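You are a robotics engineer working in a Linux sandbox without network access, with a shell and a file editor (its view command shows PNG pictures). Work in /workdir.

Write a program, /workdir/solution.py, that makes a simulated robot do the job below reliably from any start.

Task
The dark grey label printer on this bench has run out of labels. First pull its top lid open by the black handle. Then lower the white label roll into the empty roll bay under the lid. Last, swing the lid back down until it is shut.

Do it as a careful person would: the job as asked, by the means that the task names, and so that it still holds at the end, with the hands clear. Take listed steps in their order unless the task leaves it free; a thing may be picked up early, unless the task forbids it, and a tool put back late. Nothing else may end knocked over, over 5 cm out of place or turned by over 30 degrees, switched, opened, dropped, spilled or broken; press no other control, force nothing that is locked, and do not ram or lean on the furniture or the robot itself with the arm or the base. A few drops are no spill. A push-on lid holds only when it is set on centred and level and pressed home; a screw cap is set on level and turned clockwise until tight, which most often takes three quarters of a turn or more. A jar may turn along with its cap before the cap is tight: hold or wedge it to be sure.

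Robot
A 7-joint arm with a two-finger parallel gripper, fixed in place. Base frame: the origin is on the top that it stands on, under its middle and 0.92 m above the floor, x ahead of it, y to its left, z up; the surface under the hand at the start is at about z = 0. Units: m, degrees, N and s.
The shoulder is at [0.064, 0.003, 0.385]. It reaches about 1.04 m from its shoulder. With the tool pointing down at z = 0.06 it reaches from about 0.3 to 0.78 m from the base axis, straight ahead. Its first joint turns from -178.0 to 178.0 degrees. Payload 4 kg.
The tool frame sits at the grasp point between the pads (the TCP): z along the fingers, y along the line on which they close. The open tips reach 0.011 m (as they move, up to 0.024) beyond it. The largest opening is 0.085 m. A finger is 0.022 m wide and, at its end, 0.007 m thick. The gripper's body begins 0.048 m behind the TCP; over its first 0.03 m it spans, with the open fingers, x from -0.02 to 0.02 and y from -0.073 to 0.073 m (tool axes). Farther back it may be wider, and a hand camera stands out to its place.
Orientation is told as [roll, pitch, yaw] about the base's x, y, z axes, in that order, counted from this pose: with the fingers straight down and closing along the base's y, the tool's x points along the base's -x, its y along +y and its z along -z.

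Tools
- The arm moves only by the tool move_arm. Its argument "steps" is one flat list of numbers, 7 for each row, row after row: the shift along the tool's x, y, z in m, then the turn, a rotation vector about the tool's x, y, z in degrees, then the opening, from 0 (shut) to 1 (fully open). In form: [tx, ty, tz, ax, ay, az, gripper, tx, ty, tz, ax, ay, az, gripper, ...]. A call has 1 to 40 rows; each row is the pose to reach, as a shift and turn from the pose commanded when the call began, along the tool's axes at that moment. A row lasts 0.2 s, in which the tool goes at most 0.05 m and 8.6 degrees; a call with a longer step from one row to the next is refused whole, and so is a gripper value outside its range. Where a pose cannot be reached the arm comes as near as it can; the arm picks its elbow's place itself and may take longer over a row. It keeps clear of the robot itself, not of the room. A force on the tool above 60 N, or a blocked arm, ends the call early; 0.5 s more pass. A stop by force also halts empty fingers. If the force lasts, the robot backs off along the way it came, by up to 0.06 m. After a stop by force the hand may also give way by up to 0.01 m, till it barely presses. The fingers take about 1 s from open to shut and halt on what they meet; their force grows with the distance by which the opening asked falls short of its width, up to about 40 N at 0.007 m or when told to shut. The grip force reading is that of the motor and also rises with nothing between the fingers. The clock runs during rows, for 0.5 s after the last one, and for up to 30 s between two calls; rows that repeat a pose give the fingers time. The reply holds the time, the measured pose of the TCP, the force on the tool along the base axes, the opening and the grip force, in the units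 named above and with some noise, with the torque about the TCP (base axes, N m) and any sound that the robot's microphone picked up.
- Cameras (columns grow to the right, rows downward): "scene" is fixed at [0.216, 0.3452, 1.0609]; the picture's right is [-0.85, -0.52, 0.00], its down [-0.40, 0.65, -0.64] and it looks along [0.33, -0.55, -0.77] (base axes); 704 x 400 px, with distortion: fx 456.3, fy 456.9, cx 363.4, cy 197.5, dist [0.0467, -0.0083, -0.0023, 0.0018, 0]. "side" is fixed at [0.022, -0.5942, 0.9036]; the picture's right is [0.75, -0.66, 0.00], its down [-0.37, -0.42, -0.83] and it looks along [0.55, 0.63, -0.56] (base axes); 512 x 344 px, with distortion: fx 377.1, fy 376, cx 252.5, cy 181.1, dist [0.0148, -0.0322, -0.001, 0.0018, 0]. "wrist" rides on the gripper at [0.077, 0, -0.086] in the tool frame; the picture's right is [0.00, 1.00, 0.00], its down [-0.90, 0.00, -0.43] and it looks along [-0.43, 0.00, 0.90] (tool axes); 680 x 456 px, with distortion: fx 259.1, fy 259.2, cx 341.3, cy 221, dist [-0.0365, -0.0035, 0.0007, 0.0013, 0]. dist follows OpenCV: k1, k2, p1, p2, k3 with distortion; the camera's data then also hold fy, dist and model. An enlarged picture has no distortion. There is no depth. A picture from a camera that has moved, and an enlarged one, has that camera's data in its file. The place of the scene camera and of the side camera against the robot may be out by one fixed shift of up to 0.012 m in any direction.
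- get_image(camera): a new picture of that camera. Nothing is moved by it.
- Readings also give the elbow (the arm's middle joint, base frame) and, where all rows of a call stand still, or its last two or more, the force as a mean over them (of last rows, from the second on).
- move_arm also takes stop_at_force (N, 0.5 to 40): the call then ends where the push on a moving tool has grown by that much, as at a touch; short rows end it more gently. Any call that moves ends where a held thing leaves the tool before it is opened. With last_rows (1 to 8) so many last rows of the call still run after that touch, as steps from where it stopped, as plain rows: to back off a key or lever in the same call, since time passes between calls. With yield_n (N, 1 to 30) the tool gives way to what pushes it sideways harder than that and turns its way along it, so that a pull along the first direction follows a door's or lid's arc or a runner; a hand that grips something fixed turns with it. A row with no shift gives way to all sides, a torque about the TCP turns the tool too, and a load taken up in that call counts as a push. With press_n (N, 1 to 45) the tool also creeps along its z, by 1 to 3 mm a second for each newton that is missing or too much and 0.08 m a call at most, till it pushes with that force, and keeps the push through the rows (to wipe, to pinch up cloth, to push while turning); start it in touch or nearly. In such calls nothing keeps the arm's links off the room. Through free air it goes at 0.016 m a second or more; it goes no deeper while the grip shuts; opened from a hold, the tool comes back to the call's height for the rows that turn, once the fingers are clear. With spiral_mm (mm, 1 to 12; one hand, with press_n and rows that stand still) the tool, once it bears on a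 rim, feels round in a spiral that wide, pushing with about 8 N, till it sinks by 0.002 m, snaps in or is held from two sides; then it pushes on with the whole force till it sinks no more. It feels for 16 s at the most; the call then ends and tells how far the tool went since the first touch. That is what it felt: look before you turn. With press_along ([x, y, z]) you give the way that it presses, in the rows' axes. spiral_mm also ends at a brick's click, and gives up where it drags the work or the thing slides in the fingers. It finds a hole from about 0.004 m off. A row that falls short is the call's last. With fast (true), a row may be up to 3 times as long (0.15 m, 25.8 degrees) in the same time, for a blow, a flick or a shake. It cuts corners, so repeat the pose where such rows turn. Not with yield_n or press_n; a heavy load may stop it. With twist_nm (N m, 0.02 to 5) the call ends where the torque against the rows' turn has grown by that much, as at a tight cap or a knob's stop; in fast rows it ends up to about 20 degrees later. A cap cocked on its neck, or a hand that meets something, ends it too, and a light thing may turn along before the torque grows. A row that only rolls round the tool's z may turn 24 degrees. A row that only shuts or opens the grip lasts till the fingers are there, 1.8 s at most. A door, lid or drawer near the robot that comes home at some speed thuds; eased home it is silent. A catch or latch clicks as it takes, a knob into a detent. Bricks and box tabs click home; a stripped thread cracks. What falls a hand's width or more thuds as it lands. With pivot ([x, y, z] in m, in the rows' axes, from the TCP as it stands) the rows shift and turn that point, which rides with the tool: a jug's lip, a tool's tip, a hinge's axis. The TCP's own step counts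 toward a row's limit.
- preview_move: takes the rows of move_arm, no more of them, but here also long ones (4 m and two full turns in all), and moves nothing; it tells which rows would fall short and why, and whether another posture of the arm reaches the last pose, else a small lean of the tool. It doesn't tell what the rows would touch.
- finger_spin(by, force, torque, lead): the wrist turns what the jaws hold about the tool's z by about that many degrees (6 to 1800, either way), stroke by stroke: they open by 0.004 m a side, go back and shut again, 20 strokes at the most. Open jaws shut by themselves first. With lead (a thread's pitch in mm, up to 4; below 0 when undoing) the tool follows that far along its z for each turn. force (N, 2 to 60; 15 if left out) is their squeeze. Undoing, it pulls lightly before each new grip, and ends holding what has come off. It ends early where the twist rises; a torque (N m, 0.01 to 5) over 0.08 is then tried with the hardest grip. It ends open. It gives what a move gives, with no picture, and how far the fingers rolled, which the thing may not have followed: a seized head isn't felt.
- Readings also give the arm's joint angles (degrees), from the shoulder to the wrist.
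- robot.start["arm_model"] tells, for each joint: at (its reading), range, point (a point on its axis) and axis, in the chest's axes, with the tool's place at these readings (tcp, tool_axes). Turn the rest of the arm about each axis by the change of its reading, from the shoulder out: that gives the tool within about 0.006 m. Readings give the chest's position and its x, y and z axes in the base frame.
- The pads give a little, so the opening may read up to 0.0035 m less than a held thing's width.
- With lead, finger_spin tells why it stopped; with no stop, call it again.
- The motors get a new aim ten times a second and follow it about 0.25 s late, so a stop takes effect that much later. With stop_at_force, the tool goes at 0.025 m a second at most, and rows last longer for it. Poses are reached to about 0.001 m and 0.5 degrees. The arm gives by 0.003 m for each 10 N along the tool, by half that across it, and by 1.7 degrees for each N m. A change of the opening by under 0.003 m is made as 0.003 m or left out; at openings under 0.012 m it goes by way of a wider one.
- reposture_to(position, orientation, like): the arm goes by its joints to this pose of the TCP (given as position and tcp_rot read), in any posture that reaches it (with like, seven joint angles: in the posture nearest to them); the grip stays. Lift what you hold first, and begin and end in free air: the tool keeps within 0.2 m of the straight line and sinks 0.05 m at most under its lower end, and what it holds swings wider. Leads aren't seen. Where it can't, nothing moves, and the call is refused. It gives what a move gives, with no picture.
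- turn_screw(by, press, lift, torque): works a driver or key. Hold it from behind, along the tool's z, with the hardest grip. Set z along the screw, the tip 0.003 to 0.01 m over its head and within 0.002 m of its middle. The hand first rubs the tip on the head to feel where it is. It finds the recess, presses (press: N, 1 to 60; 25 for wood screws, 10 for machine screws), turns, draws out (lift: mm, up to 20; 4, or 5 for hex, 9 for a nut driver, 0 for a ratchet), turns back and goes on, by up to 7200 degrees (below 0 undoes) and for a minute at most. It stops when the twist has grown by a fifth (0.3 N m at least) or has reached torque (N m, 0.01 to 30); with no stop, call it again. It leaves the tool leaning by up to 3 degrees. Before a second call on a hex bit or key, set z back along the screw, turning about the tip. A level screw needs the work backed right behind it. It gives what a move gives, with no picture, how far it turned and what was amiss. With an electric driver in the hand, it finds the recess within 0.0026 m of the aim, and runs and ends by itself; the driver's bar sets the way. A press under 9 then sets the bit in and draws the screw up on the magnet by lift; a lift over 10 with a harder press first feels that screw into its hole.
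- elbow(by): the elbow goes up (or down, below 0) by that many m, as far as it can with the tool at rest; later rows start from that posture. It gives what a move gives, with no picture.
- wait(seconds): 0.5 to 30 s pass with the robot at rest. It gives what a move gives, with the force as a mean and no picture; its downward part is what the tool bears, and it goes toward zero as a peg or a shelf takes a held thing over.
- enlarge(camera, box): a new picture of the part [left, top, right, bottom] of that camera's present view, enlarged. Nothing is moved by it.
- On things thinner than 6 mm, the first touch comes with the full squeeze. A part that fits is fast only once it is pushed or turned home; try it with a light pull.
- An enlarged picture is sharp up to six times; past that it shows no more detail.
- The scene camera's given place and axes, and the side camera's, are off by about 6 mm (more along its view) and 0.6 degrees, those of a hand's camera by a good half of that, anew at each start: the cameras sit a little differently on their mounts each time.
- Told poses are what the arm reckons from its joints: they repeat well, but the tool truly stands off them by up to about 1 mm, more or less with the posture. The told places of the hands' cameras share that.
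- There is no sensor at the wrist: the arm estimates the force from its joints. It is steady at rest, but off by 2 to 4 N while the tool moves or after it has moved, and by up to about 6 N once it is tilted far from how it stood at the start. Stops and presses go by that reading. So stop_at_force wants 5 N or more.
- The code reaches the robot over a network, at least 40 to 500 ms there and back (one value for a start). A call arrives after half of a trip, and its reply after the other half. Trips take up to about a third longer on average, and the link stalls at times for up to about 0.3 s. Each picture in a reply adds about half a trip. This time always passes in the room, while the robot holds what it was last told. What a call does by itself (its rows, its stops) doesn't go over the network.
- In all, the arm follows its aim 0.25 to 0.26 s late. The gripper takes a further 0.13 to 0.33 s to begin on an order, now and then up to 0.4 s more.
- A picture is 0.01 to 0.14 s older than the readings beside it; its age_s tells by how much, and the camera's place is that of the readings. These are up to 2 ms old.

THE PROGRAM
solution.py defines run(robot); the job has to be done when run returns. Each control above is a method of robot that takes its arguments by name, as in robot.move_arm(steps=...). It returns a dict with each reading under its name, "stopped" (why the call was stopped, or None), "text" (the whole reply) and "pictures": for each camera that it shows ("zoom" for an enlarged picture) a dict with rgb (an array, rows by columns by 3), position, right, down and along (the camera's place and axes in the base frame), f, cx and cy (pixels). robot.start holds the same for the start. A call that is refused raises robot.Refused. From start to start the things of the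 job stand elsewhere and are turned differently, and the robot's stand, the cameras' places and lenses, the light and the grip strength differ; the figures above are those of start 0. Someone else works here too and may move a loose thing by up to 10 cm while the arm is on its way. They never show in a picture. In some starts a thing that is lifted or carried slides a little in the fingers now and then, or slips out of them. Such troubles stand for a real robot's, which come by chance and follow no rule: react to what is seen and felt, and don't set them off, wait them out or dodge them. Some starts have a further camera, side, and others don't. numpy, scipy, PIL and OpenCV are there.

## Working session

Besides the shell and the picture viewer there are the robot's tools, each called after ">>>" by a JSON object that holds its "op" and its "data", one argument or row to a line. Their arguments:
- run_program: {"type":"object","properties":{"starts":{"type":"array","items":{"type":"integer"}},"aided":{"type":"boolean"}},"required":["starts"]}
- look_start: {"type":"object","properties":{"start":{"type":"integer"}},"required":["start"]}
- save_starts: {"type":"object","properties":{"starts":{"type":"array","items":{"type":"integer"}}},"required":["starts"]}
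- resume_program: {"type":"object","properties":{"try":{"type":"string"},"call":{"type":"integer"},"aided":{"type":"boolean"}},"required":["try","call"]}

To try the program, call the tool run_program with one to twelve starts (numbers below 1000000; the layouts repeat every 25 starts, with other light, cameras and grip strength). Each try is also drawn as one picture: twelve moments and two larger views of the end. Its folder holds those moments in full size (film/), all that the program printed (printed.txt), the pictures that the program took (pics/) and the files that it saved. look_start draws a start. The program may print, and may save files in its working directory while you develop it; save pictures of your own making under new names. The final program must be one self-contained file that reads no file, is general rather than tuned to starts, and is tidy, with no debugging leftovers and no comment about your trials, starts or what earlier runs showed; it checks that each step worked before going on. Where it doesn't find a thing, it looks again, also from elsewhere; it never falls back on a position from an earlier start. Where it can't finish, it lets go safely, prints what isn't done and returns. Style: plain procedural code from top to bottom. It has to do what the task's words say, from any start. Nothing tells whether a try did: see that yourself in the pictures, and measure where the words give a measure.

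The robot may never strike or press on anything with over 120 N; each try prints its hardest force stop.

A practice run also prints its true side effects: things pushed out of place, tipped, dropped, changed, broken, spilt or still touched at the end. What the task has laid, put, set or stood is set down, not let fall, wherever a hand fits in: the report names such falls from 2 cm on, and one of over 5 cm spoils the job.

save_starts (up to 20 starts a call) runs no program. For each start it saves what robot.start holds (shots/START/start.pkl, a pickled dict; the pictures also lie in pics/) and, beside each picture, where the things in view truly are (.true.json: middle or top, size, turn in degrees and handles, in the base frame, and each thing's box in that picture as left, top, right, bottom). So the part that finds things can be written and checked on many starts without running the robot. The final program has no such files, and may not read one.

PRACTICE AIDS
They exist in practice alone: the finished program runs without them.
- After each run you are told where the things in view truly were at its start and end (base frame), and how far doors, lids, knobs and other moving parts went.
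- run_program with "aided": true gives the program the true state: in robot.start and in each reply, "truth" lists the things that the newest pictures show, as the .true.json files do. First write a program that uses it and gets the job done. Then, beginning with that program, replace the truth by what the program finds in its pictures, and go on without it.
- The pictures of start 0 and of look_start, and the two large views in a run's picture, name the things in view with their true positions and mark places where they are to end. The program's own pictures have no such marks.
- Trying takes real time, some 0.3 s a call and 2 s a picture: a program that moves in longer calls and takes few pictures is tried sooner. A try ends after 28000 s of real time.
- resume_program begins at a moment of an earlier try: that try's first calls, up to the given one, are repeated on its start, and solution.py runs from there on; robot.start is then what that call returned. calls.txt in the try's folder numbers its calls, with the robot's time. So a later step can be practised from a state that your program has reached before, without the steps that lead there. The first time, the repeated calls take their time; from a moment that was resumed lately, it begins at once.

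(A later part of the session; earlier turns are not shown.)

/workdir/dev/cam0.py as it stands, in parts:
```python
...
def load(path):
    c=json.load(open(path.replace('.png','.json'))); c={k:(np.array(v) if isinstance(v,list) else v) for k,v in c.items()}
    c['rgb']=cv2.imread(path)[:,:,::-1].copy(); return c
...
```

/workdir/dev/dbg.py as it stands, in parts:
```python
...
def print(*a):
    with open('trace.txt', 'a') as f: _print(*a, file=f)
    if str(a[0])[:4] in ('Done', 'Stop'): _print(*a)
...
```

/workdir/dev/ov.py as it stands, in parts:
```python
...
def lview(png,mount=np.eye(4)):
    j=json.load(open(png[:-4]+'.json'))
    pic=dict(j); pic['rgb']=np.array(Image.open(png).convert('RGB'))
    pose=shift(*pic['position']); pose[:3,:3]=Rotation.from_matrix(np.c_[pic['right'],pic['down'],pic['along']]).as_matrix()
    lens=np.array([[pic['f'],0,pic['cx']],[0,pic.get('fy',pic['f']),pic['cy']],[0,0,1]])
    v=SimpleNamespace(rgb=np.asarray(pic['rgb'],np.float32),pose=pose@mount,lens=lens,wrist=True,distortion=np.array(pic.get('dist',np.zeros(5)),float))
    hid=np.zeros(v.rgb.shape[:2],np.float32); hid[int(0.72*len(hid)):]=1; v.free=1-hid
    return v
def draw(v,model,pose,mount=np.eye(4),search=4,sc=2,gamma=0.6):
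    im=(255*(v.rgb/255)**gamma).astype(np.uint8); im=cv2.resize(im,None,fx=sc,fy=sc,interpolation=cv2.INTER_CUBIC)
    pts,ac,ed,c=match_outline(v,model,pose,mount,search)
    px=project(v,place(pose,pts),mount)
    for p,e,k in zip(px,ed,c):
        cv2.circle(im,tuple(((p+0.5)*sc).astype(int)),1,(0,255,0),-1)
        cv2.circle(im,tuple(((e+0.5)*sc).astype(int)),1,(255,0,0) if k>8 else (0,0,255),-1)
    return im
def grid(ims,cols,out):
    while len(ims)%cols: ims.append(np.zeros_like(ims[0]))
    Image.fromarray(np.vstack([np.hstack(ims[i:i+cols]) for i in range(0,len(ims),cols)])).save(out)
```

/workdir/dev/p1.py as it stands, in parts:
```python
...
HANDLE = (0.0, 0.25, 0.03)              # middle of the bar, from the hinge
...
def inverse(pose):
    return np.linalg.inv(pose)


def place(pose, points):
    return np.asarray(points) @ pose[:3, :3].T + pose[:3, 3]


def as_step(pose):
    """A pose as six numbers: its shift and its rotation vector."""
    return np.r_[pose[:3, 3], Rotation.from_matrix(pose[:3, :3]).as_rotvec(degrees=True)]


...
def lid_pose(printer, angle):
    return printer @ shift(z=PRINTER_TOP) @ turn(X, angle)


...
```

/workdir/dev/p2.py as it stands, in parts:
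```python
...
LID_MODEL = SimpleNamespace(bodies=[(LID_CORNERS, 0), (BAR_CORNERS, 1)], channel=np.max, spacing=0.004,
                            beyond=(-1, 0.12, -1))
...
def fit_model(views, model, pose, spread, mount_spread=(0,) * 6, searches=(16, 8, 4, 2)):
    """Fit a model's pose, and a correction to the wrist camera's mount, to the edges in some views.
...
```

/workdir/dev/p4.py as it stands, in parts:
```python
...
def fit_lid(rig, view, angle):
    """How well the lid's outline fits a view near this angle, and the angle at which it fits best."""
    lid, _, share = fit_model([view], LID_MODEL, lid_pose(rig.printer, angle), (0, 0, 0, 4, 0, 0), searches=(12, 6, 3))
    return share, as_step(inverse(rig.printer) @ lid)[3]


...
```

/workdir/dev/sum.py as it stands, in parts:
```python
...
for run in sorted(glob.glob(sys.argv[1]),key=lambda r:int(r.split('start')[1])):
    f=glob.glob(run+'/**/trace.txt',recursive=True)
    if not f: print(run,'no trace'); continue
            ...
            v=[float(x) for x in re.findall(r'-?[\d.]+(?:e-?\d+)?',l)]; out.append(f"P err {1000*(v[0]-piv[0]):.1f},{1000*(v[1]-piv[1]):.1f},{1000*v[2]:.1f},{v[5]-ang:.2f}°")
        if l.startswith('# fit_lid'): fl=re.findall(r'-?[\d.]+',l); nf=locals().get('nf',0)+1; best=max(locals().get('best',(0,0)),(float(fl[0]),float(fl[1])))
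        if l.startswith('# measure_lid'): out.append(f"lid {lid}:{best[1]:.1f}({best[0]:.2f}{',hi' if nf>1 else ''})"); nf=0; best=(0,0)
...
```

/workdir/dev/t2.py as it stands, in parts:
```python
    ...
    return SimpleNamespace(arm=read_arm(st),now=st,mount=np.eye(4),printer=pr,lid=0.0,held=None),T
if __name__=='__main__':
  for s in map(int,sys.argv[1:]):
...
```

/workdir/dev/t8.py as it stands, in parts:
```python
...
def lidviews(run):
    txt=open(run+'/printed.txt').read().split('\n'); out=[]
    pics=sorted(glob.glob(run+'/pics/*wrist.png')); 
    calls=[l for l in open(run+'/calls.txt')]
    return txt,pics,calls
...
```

View /tmp/a.png

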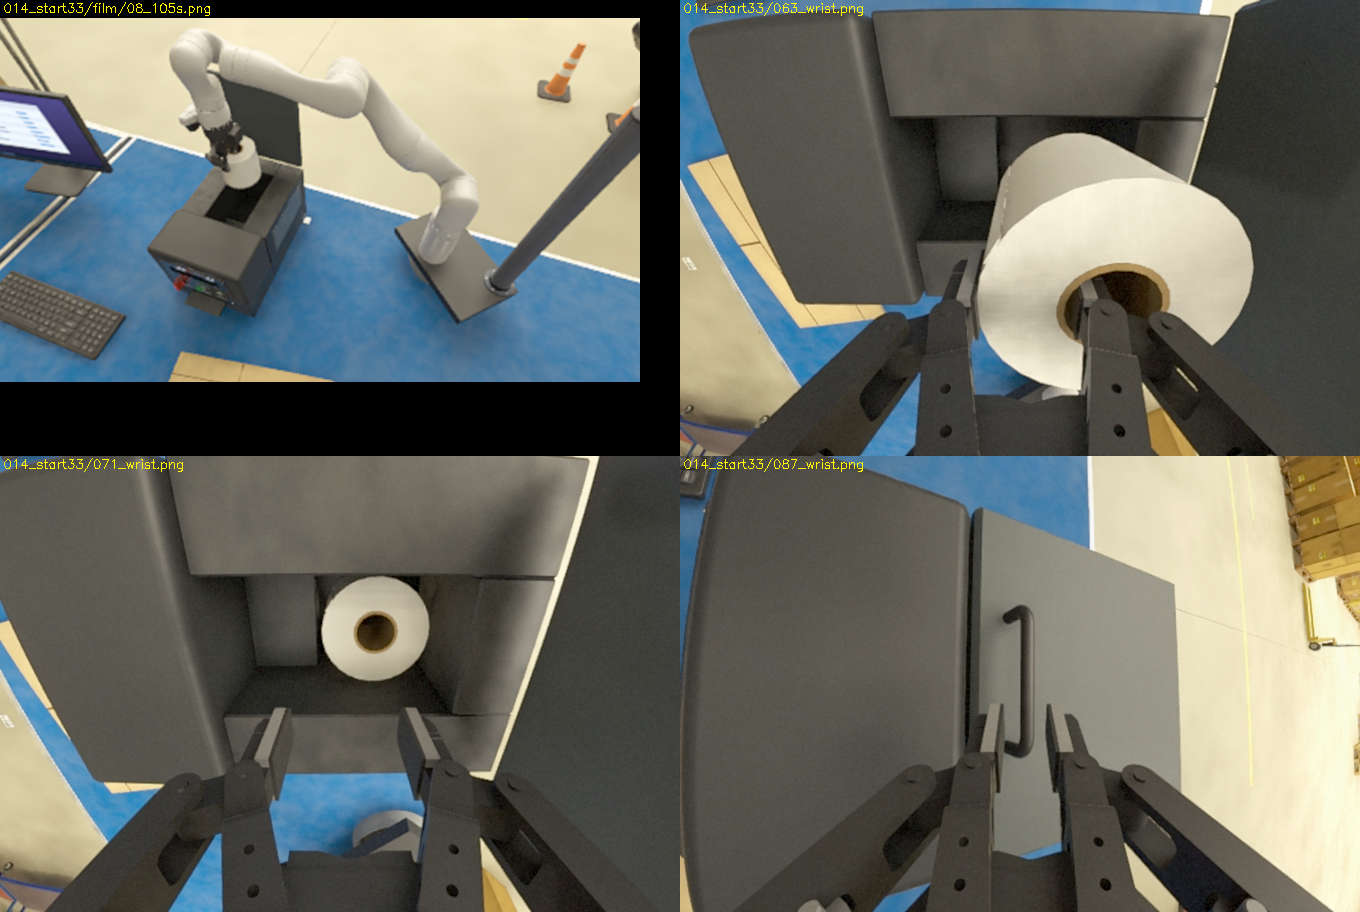

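```bash
cd /workdir; cat dev/t2.py | head -40; cat > dev/lidv.py <<'E'
import sys,pickle,glob,re; sys.path.insert(0,'dev')
from ov import *
def views(run):
    out=[]
    with open(run+'/views.pkl','rb') as f:
        while True:
            try: out.append(pickle.load(f))
            except EOFError: break
    return out
def mk(d): return SimpleNamespace(rgb=d['rgb'].astype(np.float32),free=d['free'].astype(np.float32),pose=d['pose'],lens=d['lens'],distortion=d['distortion'],wrist=d['cam']=='wrist')
def lid_views(pat):
    for run in sorted(glob.glob(pat)):
        L=open(run+'/trace.txt').read().split('\n')
        V=views(run)
        # lid views: those followed by fit_lid in the trace
        ns=set(); last=0
        for l in L:
            m=re.match(r'(\d+) ',l)
            if m: last=int(m.group(1))
            if l.startswith('# fit_lid'): ns.add(last)
        for n in sorted(ns):
            c=[d for d in V if d['n']>=n and d['cam']=='wrist']
            if c: yield run,c[0]
if __name__=='__main__':
    S=list(lid_views('runs/01[34]*')); pickle.dump(S,open('/tmp/lidviews.pkl','wb')); print(len(S))
    ims=[]
    for run,d in S:
        v=mk(d); rig=SimpleNamespace(printer=d['printer']); t=d['truth']['lid']
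        s,a=fit_lid(rig,v,t)
        print(run,d['n'],t,round(d['lid'],1),round(s,2),round(a,1))
        if s<0.58:
            im=draw(v,LID_MODEL,lid_pose(d['printer'],t),search=3,sc=1); cv2.putText(im,f"{run[5:]} {d['n']} {t} {s:.2f}",(5,15),0,0.5,(255,255,0),1); ims.append(im)
    print(len(ims)); grid(ims[:9],3,'/tmp/a.png'); grid(ims[9:18],3,'/tmp/b.png')
E
python3 dev/lidv.py | awk '$5<0.6 || NF==1'
```

```text
import sys,pickle,json,time; sys.path.insert(0,'dev')
from sol import *
np.set_printoptions(precision=0,suppress=True)
def truth(s):
    out={}
    for c in ('wrist','scene','side'):
        try:
            for t in json.load(open(f'shots/{s}/pics/000_{c}.true.json'))['things']: out[t['name'].split()[-1]]=t
        except FileNotFoundError: pass
    return out
def mkrig(s):
    st=pickle.load(open(f'shots/{s}/start.pkl','rb')); T=truth(s); lid=T['lid']
    pr=shift(*lid['pivot'][:2])@turn(Z,np.degrees(np.arctan2(lid['axis'][1],lid['axis'][0])))
    return SimpleNamespace(arm=read_arm(st),now=st,mount=np.eye(4),printer=pr,lid=0.0,held=None),T
if __name__=='__main__':
  for s in map(int,sys.argv[1:]):
    rig,T=mkrig(s); t=time.time()
    D=lambda k: {**{n:(round(float(c.cell_contents))) for n,c in zip(k.hold.__code__.co_freevars,k.hold.__closure__) if n in('lean','tilt','side')},'end':float(k.end),'tip':k.tip_over,'strain':round(k.strain),'q':k.joints}
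    sw=plan_bar_stroke(rig,True); print(s,D(sw)); rig.lid=sw.end; rig.aim=sw.hold(sw.end); rig.now=dict(rig.now)
    if rig.lid<86:
        sw=plan_finger_stroke(rig,np.arange(92,rig.lid+3,-2),False); print('    push',D(sw)); rig.lid=sw.end
    r=plan_pick(rig,shift(*T['roll']['centre'][:2],0.104)); print('    pick',round(heading_of(r[0])),r[1:],plan_lowering(rig,roll_grip(r[1])))
    sw=plan_bar_stroke(rig,False)
    if sw.start!=rig.lid:
        sw=plan_finger_stroke(rig,[sw.start-6],True); print('    pull',D(sw)); rig.lid=sw.end; sw=plan_bar_stroke(rig,False)
    print('    shut',sw.start,D(sw),f'{time.time()-t:.1f}s')
94
runs/013_start1 25 90.9 91.3 0.55 91.3
runs/013_start10 24 70.1 69.8 0.49 70.2
runs/013_start11 83 90.2 90.4 0.0 90.2
runs/013_start11 86 90.2 90.4 0.46 89.9
runs/013_start11 95 90.2 0.0 0.1 89.6
runs/013_start11 99 90.2 0.0 0.57 89.9
runs/013_start12 66 -0.0 -0.1 0.55 0.6
runs/013_start3 24 69.6 69.8 0.49 70.0
runs/013_start4 82 -0.0 -0.3 0.5 0.4
runs/013_start6 113 -0.0 0.2 0.5 1.2
runs/013_start7 24 69.7 69.8 0.49 70.7
runs/013_start7 83 -0.0 -0.3 0.39 -0.2
runs/013_start7 87 -0.0 -0.3 0.56 0.4
runs/013_start9 24 69.9 69.8 0.45 70.2
runs/014_start28 24 70.1 69.8 0.51 70.2
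runs/014_start28 81 -0.0 -0.5 0.49 -0.2
runs/014_start28 85 -0.0 -0.5 0.53 0.5
runs/014_start29 82 -0.0 -0.3 0.53 0.2
runs/014_start30 24 69.6 69.5 0.51 69.5
runs/014_start30 82 -0.0 -0.6 0.57 1.5
runs/014_start30 93 -0.0 0.8 0.48 1.5
runs/014_start30 103 -0.0 0.8 0.5 1.5
runs/014_start31 24 69.6 69.8 0.55 69.7
runs/014_start32 24 69.5 69.8 0.39 69.9
runs/014_start34 24 69.6 69.5 0.56 70.5
runs/014_start35 24 69.5 69.8 0.55 70.0
runs/014_start35 81 -0.0 -0.3 0.31 2.2
runs/014_start36 33 90.7 91.8 0.53 90.8
28
```

View /tmp/a.png

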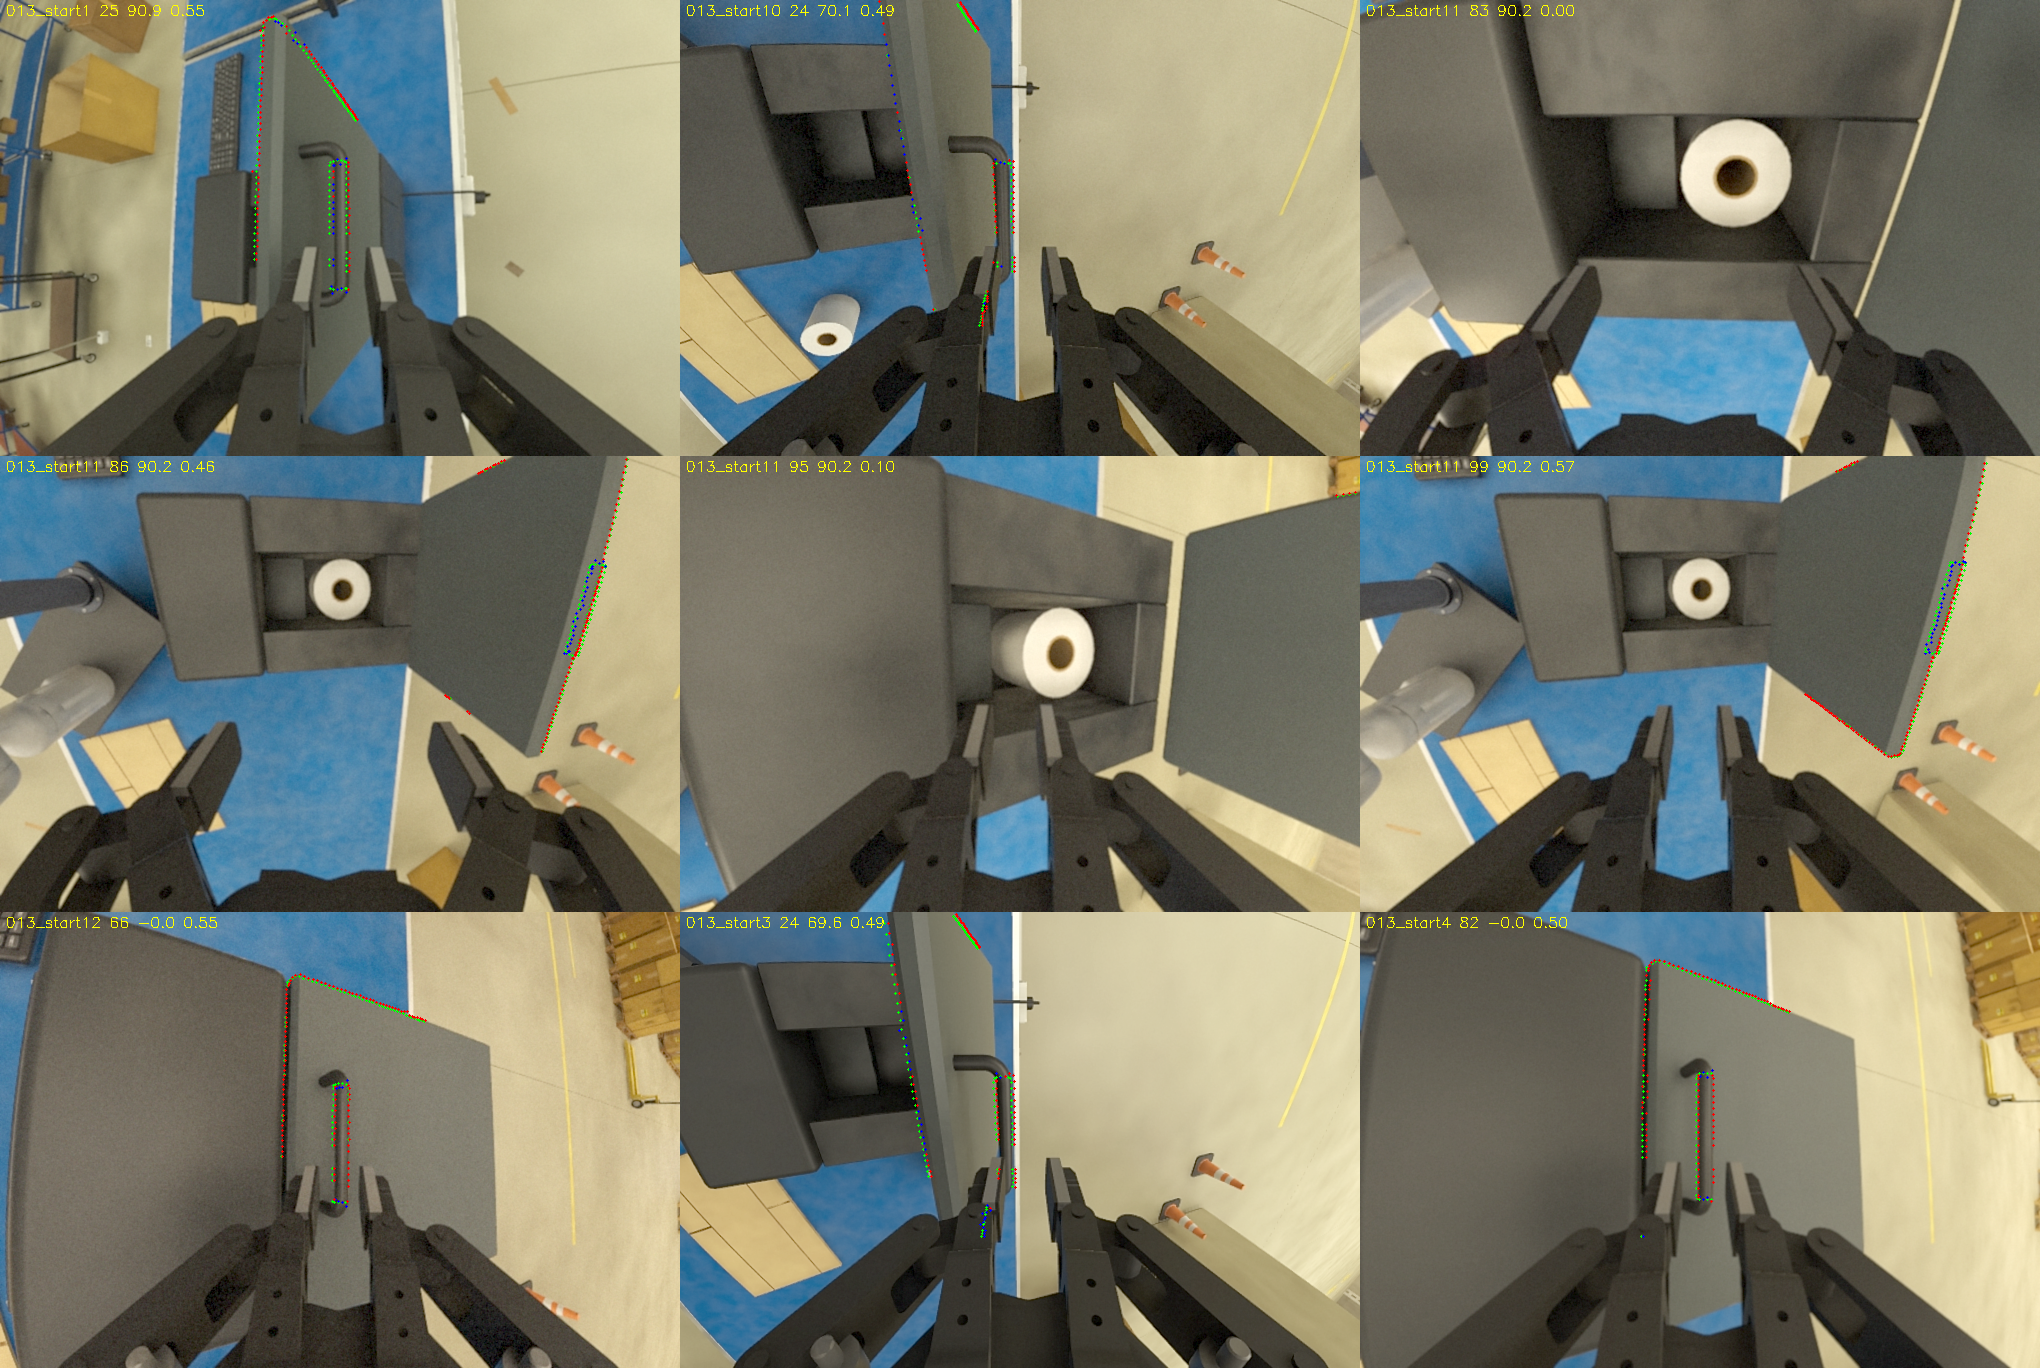

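View /tmp/b.png

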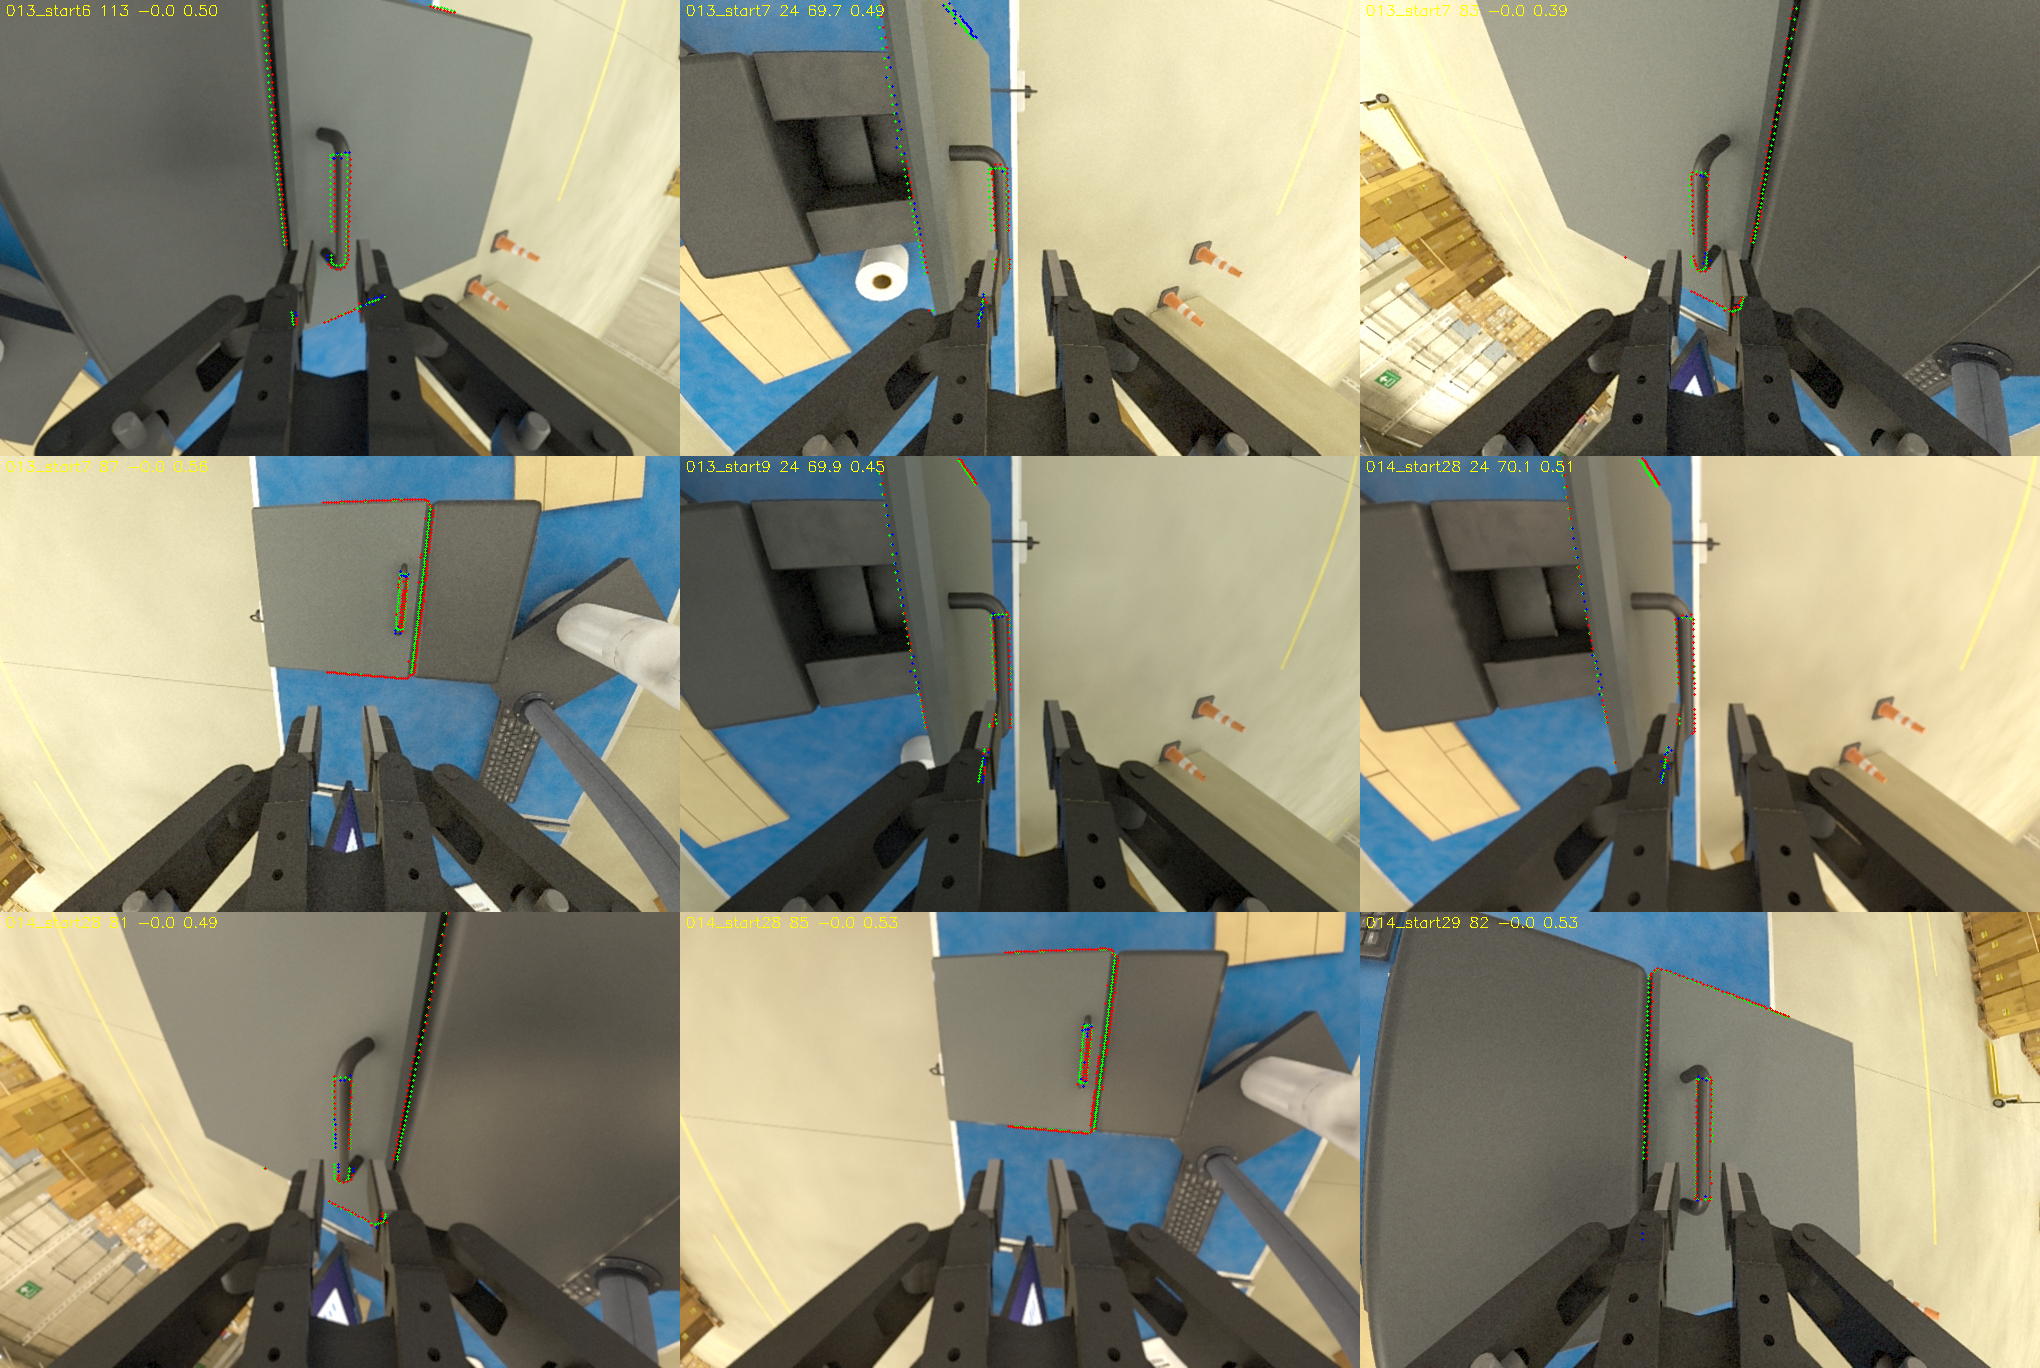

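```bash
cd /workdir; nproc; cat > dev/lidv2.py <<'E'
import sys,pickle; sys.path.insert(0,'dev')
from lidv import *
from multiprocessing import Pool
S=pickle.load(open('/tmp/lidviews.pkl','rb'))
def fl(rig,view,angle,ms,ls):
    lid,_,share=fit_model([view],LID_MODEL,lid_pose(rig.printer,angle),(ls,ls,ls,4,0,0),ms,searches=(12,6,3))
    return share,as_step(inverse(rig.printer)@lid)[3]
VAR=[((0,)*6,0),((0.0005,)*3+(0.1,)*3,0),((0,)*6,0.0005),((0,)*6,0.001)]
def one(k):
    run,d=S[k]; v=mk(d); rig=SimpleNamespace(printer=d['printer']); t=d['truth']['lid']; out=[]
    hi=d['tool'][2,3]>0.58 and d['tool'][2,3]-0.27>0.3 and np.linalg.norm(d['tool'][:3,3]-place(lid_pose(d['printer'],t),HANDLE))>0.13
    for ms,ls in VAR:
        s,a=fl(rig,v,t,ms,ls)
        F=[fl(rig,v,x,ms,ls) for x in range(0,101,5)]
        F=[f for f in F if abs(f[1]-t)>3.5 and -2.5<f[1]<102]
        out.append((s,a-t)+max(F,default=(0,0)))
    return run,d['n'],t,hi,out
if __name__=='__main__':
    R=Pool(4).map(one,range(len(S)))
    pickle.dump(R,open('/tmp/R.pkl','wb'))
    for i in range(len(VAR)):
        A=np.array([r[4][i] for r in R]); print(VAR[i],'true share pct',np.percentile(A[:,0],[3,10,25,50]).round(2),'|err| pct',np.percentile(abs(A[:,1]),[50,90,100]).round(2),'false',np.percentile(A[:,2],[50,90,97,100]).round(2))
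    for r in R:
        if r[3] or max(o[2] for o in r[4])>0.36: print(r[:4],np.round(r[4],2).tolist())
E
OMP_NUM_THREADS=1 timeout 570 python3 dev/lidv2.py
```

```text
2
((0, 0, 0, 0, 0, 0), 0) true share pct [0.37 0.49 0.55 0.69] |err| pct [0.2  0.66 2.19] false [0.32 0.46 0.55 0.6 ]
((0.0005, 0.0005, 0.0005, 0.1, 0.1, 0.1), 0) true share pct [0.33 0.5  0.58 0.73] |err| pct [0.2  0.53 2.06] false [0.36 0.51 0.56 0.6 ]
((0, 0, 0, 0, 0, 0), 0.0005) true share pct [0.34 0.47 0.57 0.73] |err| pct [0.21 0.58 2.11] false [0.33 0.5  0.55 0.6 ]
((0, 0, 0, 0, 0, 0), 0.001) true share pct [0.38 0.48 0.58 0.73] |err| pct [0.19 0.49 1.72] false [0.38 0.53 0.56 0.6 ]
('runs/013_start1', 25, 90.9, np.False_) [[0.55, 0.44, 0.46, 49.1], [0.81, 0.48, 0.56, 47.96], [0.73, 0.48, 0.54, 49.0], [0.83, 0.56, 0.56, 47.84]]
('runs/013_start1', 69, -0.0, np.False_) [[0.85, 0.5, 0.31, 6.3], [0.89, 0.51, 0.42, 3.62], [0.89, 0.48, 0.42, 3.54], [0.91, 0.49, 0.31, 6.41]]
('runs/013_start10', 24, 70.1, np.False_) [[0.49, 0.11, 0.38, 77.99], [0.5, 0.09, 0.4, 1.58], [0.5, 0.1, 0.38, 78.0], [0.5, 0.04, 0.41, 1.59]]
('runs/013_start10', 27, 70.1, np.True_) [[0.74, -0.32, 0.46, 63.23], [0.93, -0.24, 0.46, 63.22], [0.85, -0.29, 0.45, 63.22], [0.93, -0.21, 0.45, 63.22]]
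('runs/013_start10', 35, 90.7, np.False_) [[0.67, 0.07, 0.24, 59.72], [0.67, 0.1, 0.44, 0.98], [0.67, 0.09, 0.33, 1.04], [0.68, 0.16, 0.44, 1.01]]
('runs/013_start11', 25, 65.7, np.False_) [[0.62, 0.28, 0.39, 73.58], [0.62, 0.24, 0.39, 73.59], [0.61, 0.26, 0.39, 73.59], [0.62, 0.21, 0.4, 73.59]]
('runs/013_start11', 83, 90.2, np.False_) [[0.0, 0.0, 0.54, 3.03], [0.0, 0.0, 0.54, 3.07], [0.0, 0.0, 0.54, 3.06], [0.0, 0.0, 0.54, 3.16]]
('runs/013_start11', 86, 90.2, np.True_) [[0.46, -0.28, 0.45, 86.27], [0.46, -0.19, 0.45, 86.26], [0.46, -0.25, 0.45, 86.27], [0.46, -0.14, 0.45, 86.26]]
('runs/013_start11', 99, 90.2, np.True_) [[0.57, -0.26, 0.36, 86.26], [0.57, -0.17, 0.35, 86.25], [0.57, -0.22, 0.35, 86.26], [0.57, -0.13, 0.36, 86.28]]
('runs/013_start12', 25, 91.5, np.False_) [[0.72, -0.05, 0.41, 56.57], [0.78, -0.06, 0.42, 54.21], [0.75, -0.04, 0.41, 59.98], [0.78, -0.07, 0.52, 49.29]]
('runs/013_start2', 24, 87.6, np.False_) [[0.83, 0.36, 0.39, 0.7], [0.79, 0.31, 0.4, 0.62], [0.82, 0.34, 0.39, 0.7], [0.79, 0.27, 0.39, 0.75]]
('runs/013_start3', 27, 69.6, np.True_) [[0.94, -0.16, 0.45, 62.86], [0.93, -0.1, 0.45, 62.86], [0.93, -0.14, 0.45, 62.86], [0.93, -0.07, 0.45, 62.86]]
('runs/013_start3', 84, -0.0, np.False_) [[0.83, 0.37, 0.56, 6.78], [0.83, 0.25, 0.56, 6.76], [0.83, 0.27, 0.56, 6.76], [0.83, 0.2, 0.54, 6.43]]
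('runs/013_start4', 25, 77.3, np.False_) [[0.83, 0.11, 0.45, 1.8], [0.85, 0.07, 0.45, 1.79], [0.84, 0.1, 0.45, 1.79], [0.85, 0.04, 0.46, 1.7]]
('runs/013_start4', 71, 70.3, np.False_) [[0.81, -0.13, 0.37, 5.59], [0.81, -0.09, 0.37, 5.71], [0.8, -0.1, 0.37, 5.75], [0.8, -0.07, 0.38, 7.62]]
('runs/013_start5', 24, 69.7, np.False_) [[0.67, 0.72, 0.43, 78.16], [0.66, 0.71, 0.44, 78.16], [0.66, 0.72, 0.43, 78.16], [0.58, 0.14, 0.44, 78.16]]
('runs/013_start5', 32, 90.2, np.False_) [[0.75, 0.14, 0.3, 0.98], [0.74, 0.16, 0.29, 0.96], [0.74, 0.16, 0.31, 0.95], [0.75, 0.19, 0.4, 0.82]]
('runs/013_start6', 32, 90.0, np.False_) [[0.67, 0.17, 0.34, 1.59], [0.66, 0.18, 0.51, 1.44], [0.66, 0.18, 0.4, 1.55], [0.77, 0.2, 0.51, 1.51]]
('runs/013_start6', 113, -0.0, np.False_) [[0.5, 1.21, 0.5, 3.84], [0.55, 0.82, 0.51, 3.87], [0.5, 0.92, 0.51, 3.86], [0.65, 0.29, 0.51, 3.88]]
('runs/013_start6', 117, -0.0, np.True_) [[0.69, -0.19, 0.27, 64.91], [0.7, -0.24, 0.27, 64.9], [0.7, -0.16, 0.27, 64.9], [0.69, -0.24, 0.27, 64.89]]
('runs/013_start7', 24, 69.7, np.False_) [[0.49, 1.0, 0.42, 78.16], [0.56, 0.95, 0.52, 1.91], [0.54, 0.97, 0.42, 78.16], [0.58, 0.86, 0.54, 1.95]]
('runs/013_start7', 27, 69.7, np.True_) [[0.93, 0.04, 0.35, 58.68], [0.92, 0.11, 0.35, 58.68], [0.92, 0.07, 0.35, 58.69], [0.91, 0.14, 0.36, 58.68]]
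('runs/013_start7', 35, 90.5, np.False_) [[0.75, 0.44, 0.35, 1.6], [0.75, 0.49, 0.52, 1.36], [0.74, 0.47, 0.34, 1.58], [0.73, 0.55, 0.52, 1.44]]
('runs/013_start7', 72, 64.3, np.False_) [[0.9, -0.21, 0.36, 5.36], [0.9, -0.28, 0.36, 4.83], [0.92, -0.25, 0.37, 5.45], [0.95, -0.33, 0.35, 5.33]]
('runs/013_start7', 83, -0.0, np.False_) [[0.39, -0.15, 0.51, 5.72], [0.35, -0.2, 0.48, 5.81], [0.34, -0.17, 0.49, 5.7], [0.32, -0.3, 0.47, 5.87]]
('runs/013_start7', 87, -0.0, np.True_) [[0.56, 0.42, 0.3, 19.49], [0.58, 0.34, 0.3, 19.62], [0.55, 0.44, 0.3, 19.54], [0.58, 0.34, 0.29, 19.7]]
('runs/013_start8', 24, 91.2, np.False_) [[0.64, 0.24, 0.54, 48.47], [0.76, 0.27, 0.55, 48.67], [0.73, 0.27, 0.55, 48.57], [0.67, 0.31, 0.55, 48.66]]
('runs/013_start9', 24, 69.9, np.False_) [[0.45, 0.27, 0.44, 78.13], [0.45, 0.23, 0.44, 78.13], [0.45, 0.25, 0.44, 78.13], [0.45, 0.21, 0.44, 78.14]]
('runs/013_start9', 27, 69.9, np.True_) [[0.93, -0.1, 0.46, 63.12], [0.94, -0.03, 0.45, 63.18], [0.94, -0.07, 0.45, 63.15], [0.94, 0.0, 0.45, 63.21]]
('runs/014_start25', 24, 91.7, np.False_) [[0.75, 0.09, 0.41, 53.61], [0.86, 0.11, 0.42, 52.85], [0.8, 0.12, 0.42, 52.77], [0.77, 0.14, 0.53, 49.68]]
('runs/014_start26', 25, 90.8, np.False_) [[0.66, 0.12, 0.41, 50.06], [0.84, 0.15, 0.55, 49.05], [0.78, 0.15, 0.55, 48.86], [0.8, 0.17, 0.56, 48.49]]
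('runs/014_start27', 24, 87.9, np.False_) [[0.86, 0.46, 0.39, 0.73], [0.86, 0.41, 0.39, 0.73], [0.87, 0.43, 0.39, 0.74], [0.86, 0.37, 0.39, 0.76]]
('runs/014_start28', 24, 70.1, np.False_) [[0.51, 0.07, 0.4, 77.74], [0.51, 0.05, 0.42, 1.58], [0.51, 0.06, 0.4, 77.74], [0.51, 0.01, 0.48, 1.68]]
('runs/014_start28', 32, 90.6, np.False_) [[0.66, 0.18, 0.33, 1.49], [0.7, 0.21, 0.46, 1.29], [0.66, 0.2, 0.31, 1.52], [0.73, 0.26, 0.5, 1.27]]
('runs/014_start28', 81, -0.0, np.False_) [[0.49, -0.18, 0.5, 6.09], [0.31, -0.07, 0.53, 5.95], [0.32, -0.06, 0.52, 6.01], [0.64, -0.27, 0.55, 5.81]]
('runs/014_start28', 85, -0.0, np.True_) [[0.53, 0.51, 0.29, 20.27], [0.52, 0.41, 0.29, 20.42], [0.54, 0.46, 0.29, 20.33], [0.53, 0.39, 0.29, 20.49]]
('runs/014_start29', 25, 77.3, np.False_) [[0.83, 0.14, 0.44, 1.73], [0.86, 0.1, 0.43, 1.67], [0.86, 0.13, 0.44, 1.72], [0.87, 0.07, 0.43, 1.67]]
('runs/014_start29', 34, 90.4, np.False_) [[0.64, 0.03, 0.37, 1.54], [0.76, 0.08, 0.36, 1.48], [0.76, 0.05, 0.37, 1.51], [0.76, 0.11, 0.38, 1.39]]
('runs/014_start29', 71, 69.8, np.False_) [[0.82, -0.02, 0.37, 5.18], [0.83, 0.02, 0.37, 6.04], [0.82, 0.01, 0.36, 5.85], [0.83, 0.05, 0.39, 7.5]]
('runs/014_start30', 24, 69.6, np.False_) [[0.51, -0.1, 0.45, 78.71], [0.5, -0.13, 0.45, 78.72], [0.49, -0.12, 0.45, 78.71], [0.49, -0.18, 0.45, 78.71]]
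('runs/014_start30', 93, -0.0, np.False_) [[0.48, 1.52, 0.57, 91.42], [0.64, -0.87, 0.57, 91.47], [0.45, -0.79, 0.57, 91.44], [0.73, -1.25, 0.57, 91.49]]
('runs/014_start30', 103, -0.0, np.False_) [[0.5, 1.54, 0.6, 91.12], [0.53, -0.81, 0.6, 91.18], [0.4, -0.72, 0.6, 91.14], [0.7, -1.2, 0.6, 91.19]]
('runs/014_start30', 107, -0.0, np.True_) [[0.94, -0.26, 0.28, 16.58], [0.92, -0.14, 0.27, 63.87], [0.94, -0.22, 0.27, 63.87], [0.92, -0.15, 0.4, 8.09]]
('runs/014_start31', 24, 69.6, np.False_) [[0.55, 0.14, 0.35, 3.64], [0.55, 0.13, 0.37, 3.52], [0.57, 0.13, 0.37, 3.58], [0.59, 0.1, 0.37, 3.53]]
('runs/014_start31', 32, 90.4, np.False_) [[0.65, -0.19, 0.31, 3.33], [0.72, -0.17, 0.42, 3.15], [0.67, -0.17, 0.31, 3.31], [0.76, -0.13, 0.46, 3.13]]
('runs/014_start32', 24, 69.5, np.False_) [[0.39, 0.37, 0.41, 78.47], [0.39, 0.34, 0.41, 78.47], [0.39, 0.35, 0.41, 78.47], [0.42, 0.29, 0.42, 1.61]]
('runs/014_start32', 27, 69.5, np.True_) [[0.9, -0.1, 0.16, 58.77], [0.88, -0.04, 0.3, 8.63], [0.88, -0.08, 0.16, 58.73], [0.86, -0.02, 0.31, 8.94]]
('runs/014_start32', 35, 90.2, np.False_) [[0.72, 0.19, 0.31, 60.2], [0.73, 0.21, 0.34, 1.15], [0.73, 0.2, 0.32, 60.19], [0.73, 0.24, 0.5, 1.19]]
('runs/014_start32', 83, -0.0, np.False_) [[0.64, 0.67, 0.43, 6.8], [0.65, 0.33, 0.45, 6.79], [0.66, 0.37, 0.45, 6.8], [0.66, 0.19, 0.44, 6.78]]
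('runs/014_start33', 26, 91.4, np.False_) [[0.78, 0.42, 0.4, 53.48], [0.79, 0.42, 0.4, 52.57], [0.78, 0.44, 0.4, 51.73], [0.79, 0.43, 0.53, 49.45]]
('runs/014_start34', 24, 69.6, np.False_) [[0.56, 0.85, 0.41, 78.19], [0.34, 0.27, 0.41, 78.19], [0.55, 0.84, 0.41, 78.19], [0.48, 0.22, 0.45, 1.74]]
('runs/014_start34', 32, 90.5, np.False_) [[0.67, 0.15, 0.29, 1.42], [0.75, 0.18, 0.46, 1.32], [0.73, 0.17, 0.3, 1.42], [0.74, 0.23, 0.46, 1.4]]
('runs/014_start35', 24, 69.5, np.False_) [[0.55, 0.49, 0.4, 77.7], [0.57, 0.45, 0.4, 77.71], [0.56, 0.47, 0.4, 77.7], [0.73, 0.4, 0.46, 1.95]]
('runs/014_start35', 32, 90.3, np.False_) [[0.76, 0.44, 0.32, 1.62], [0.76, 0.48, 0.46, 1.52], [0.76, 0.47, 0.32, 1.62], [0.75, 0.52, 0.5, 1.53]]
('runs/014_start35', 70, 63.9, np.False_) [[0.84, 0.29, 0.29, 20.42], [0.84, 0.23, 0.41, 5.7], [0.84, 0.25, 0.41, 5.4], [0.87, 0.18, 0.41, 5.54]]
('runs/014_start35', 85, -0.0, np.True_) [[0.94, -0.24, 0.29, 15.39], [0.93, -0.21, 0.29, 15.55], [0.92, -0.24, 0.17, 57.62], [0.93, -0.23, 0.42, 8.76]]
('runs/014_start36', 24, 65.6, np.False_) [[0.71, 0.28, 0.5, 53.54], [0.71, 0.28, 0.51, 53.5], [0.71, 0.28, 0.51, 53.5], [0.71, 0.28, 0.5, 53.43]]
```

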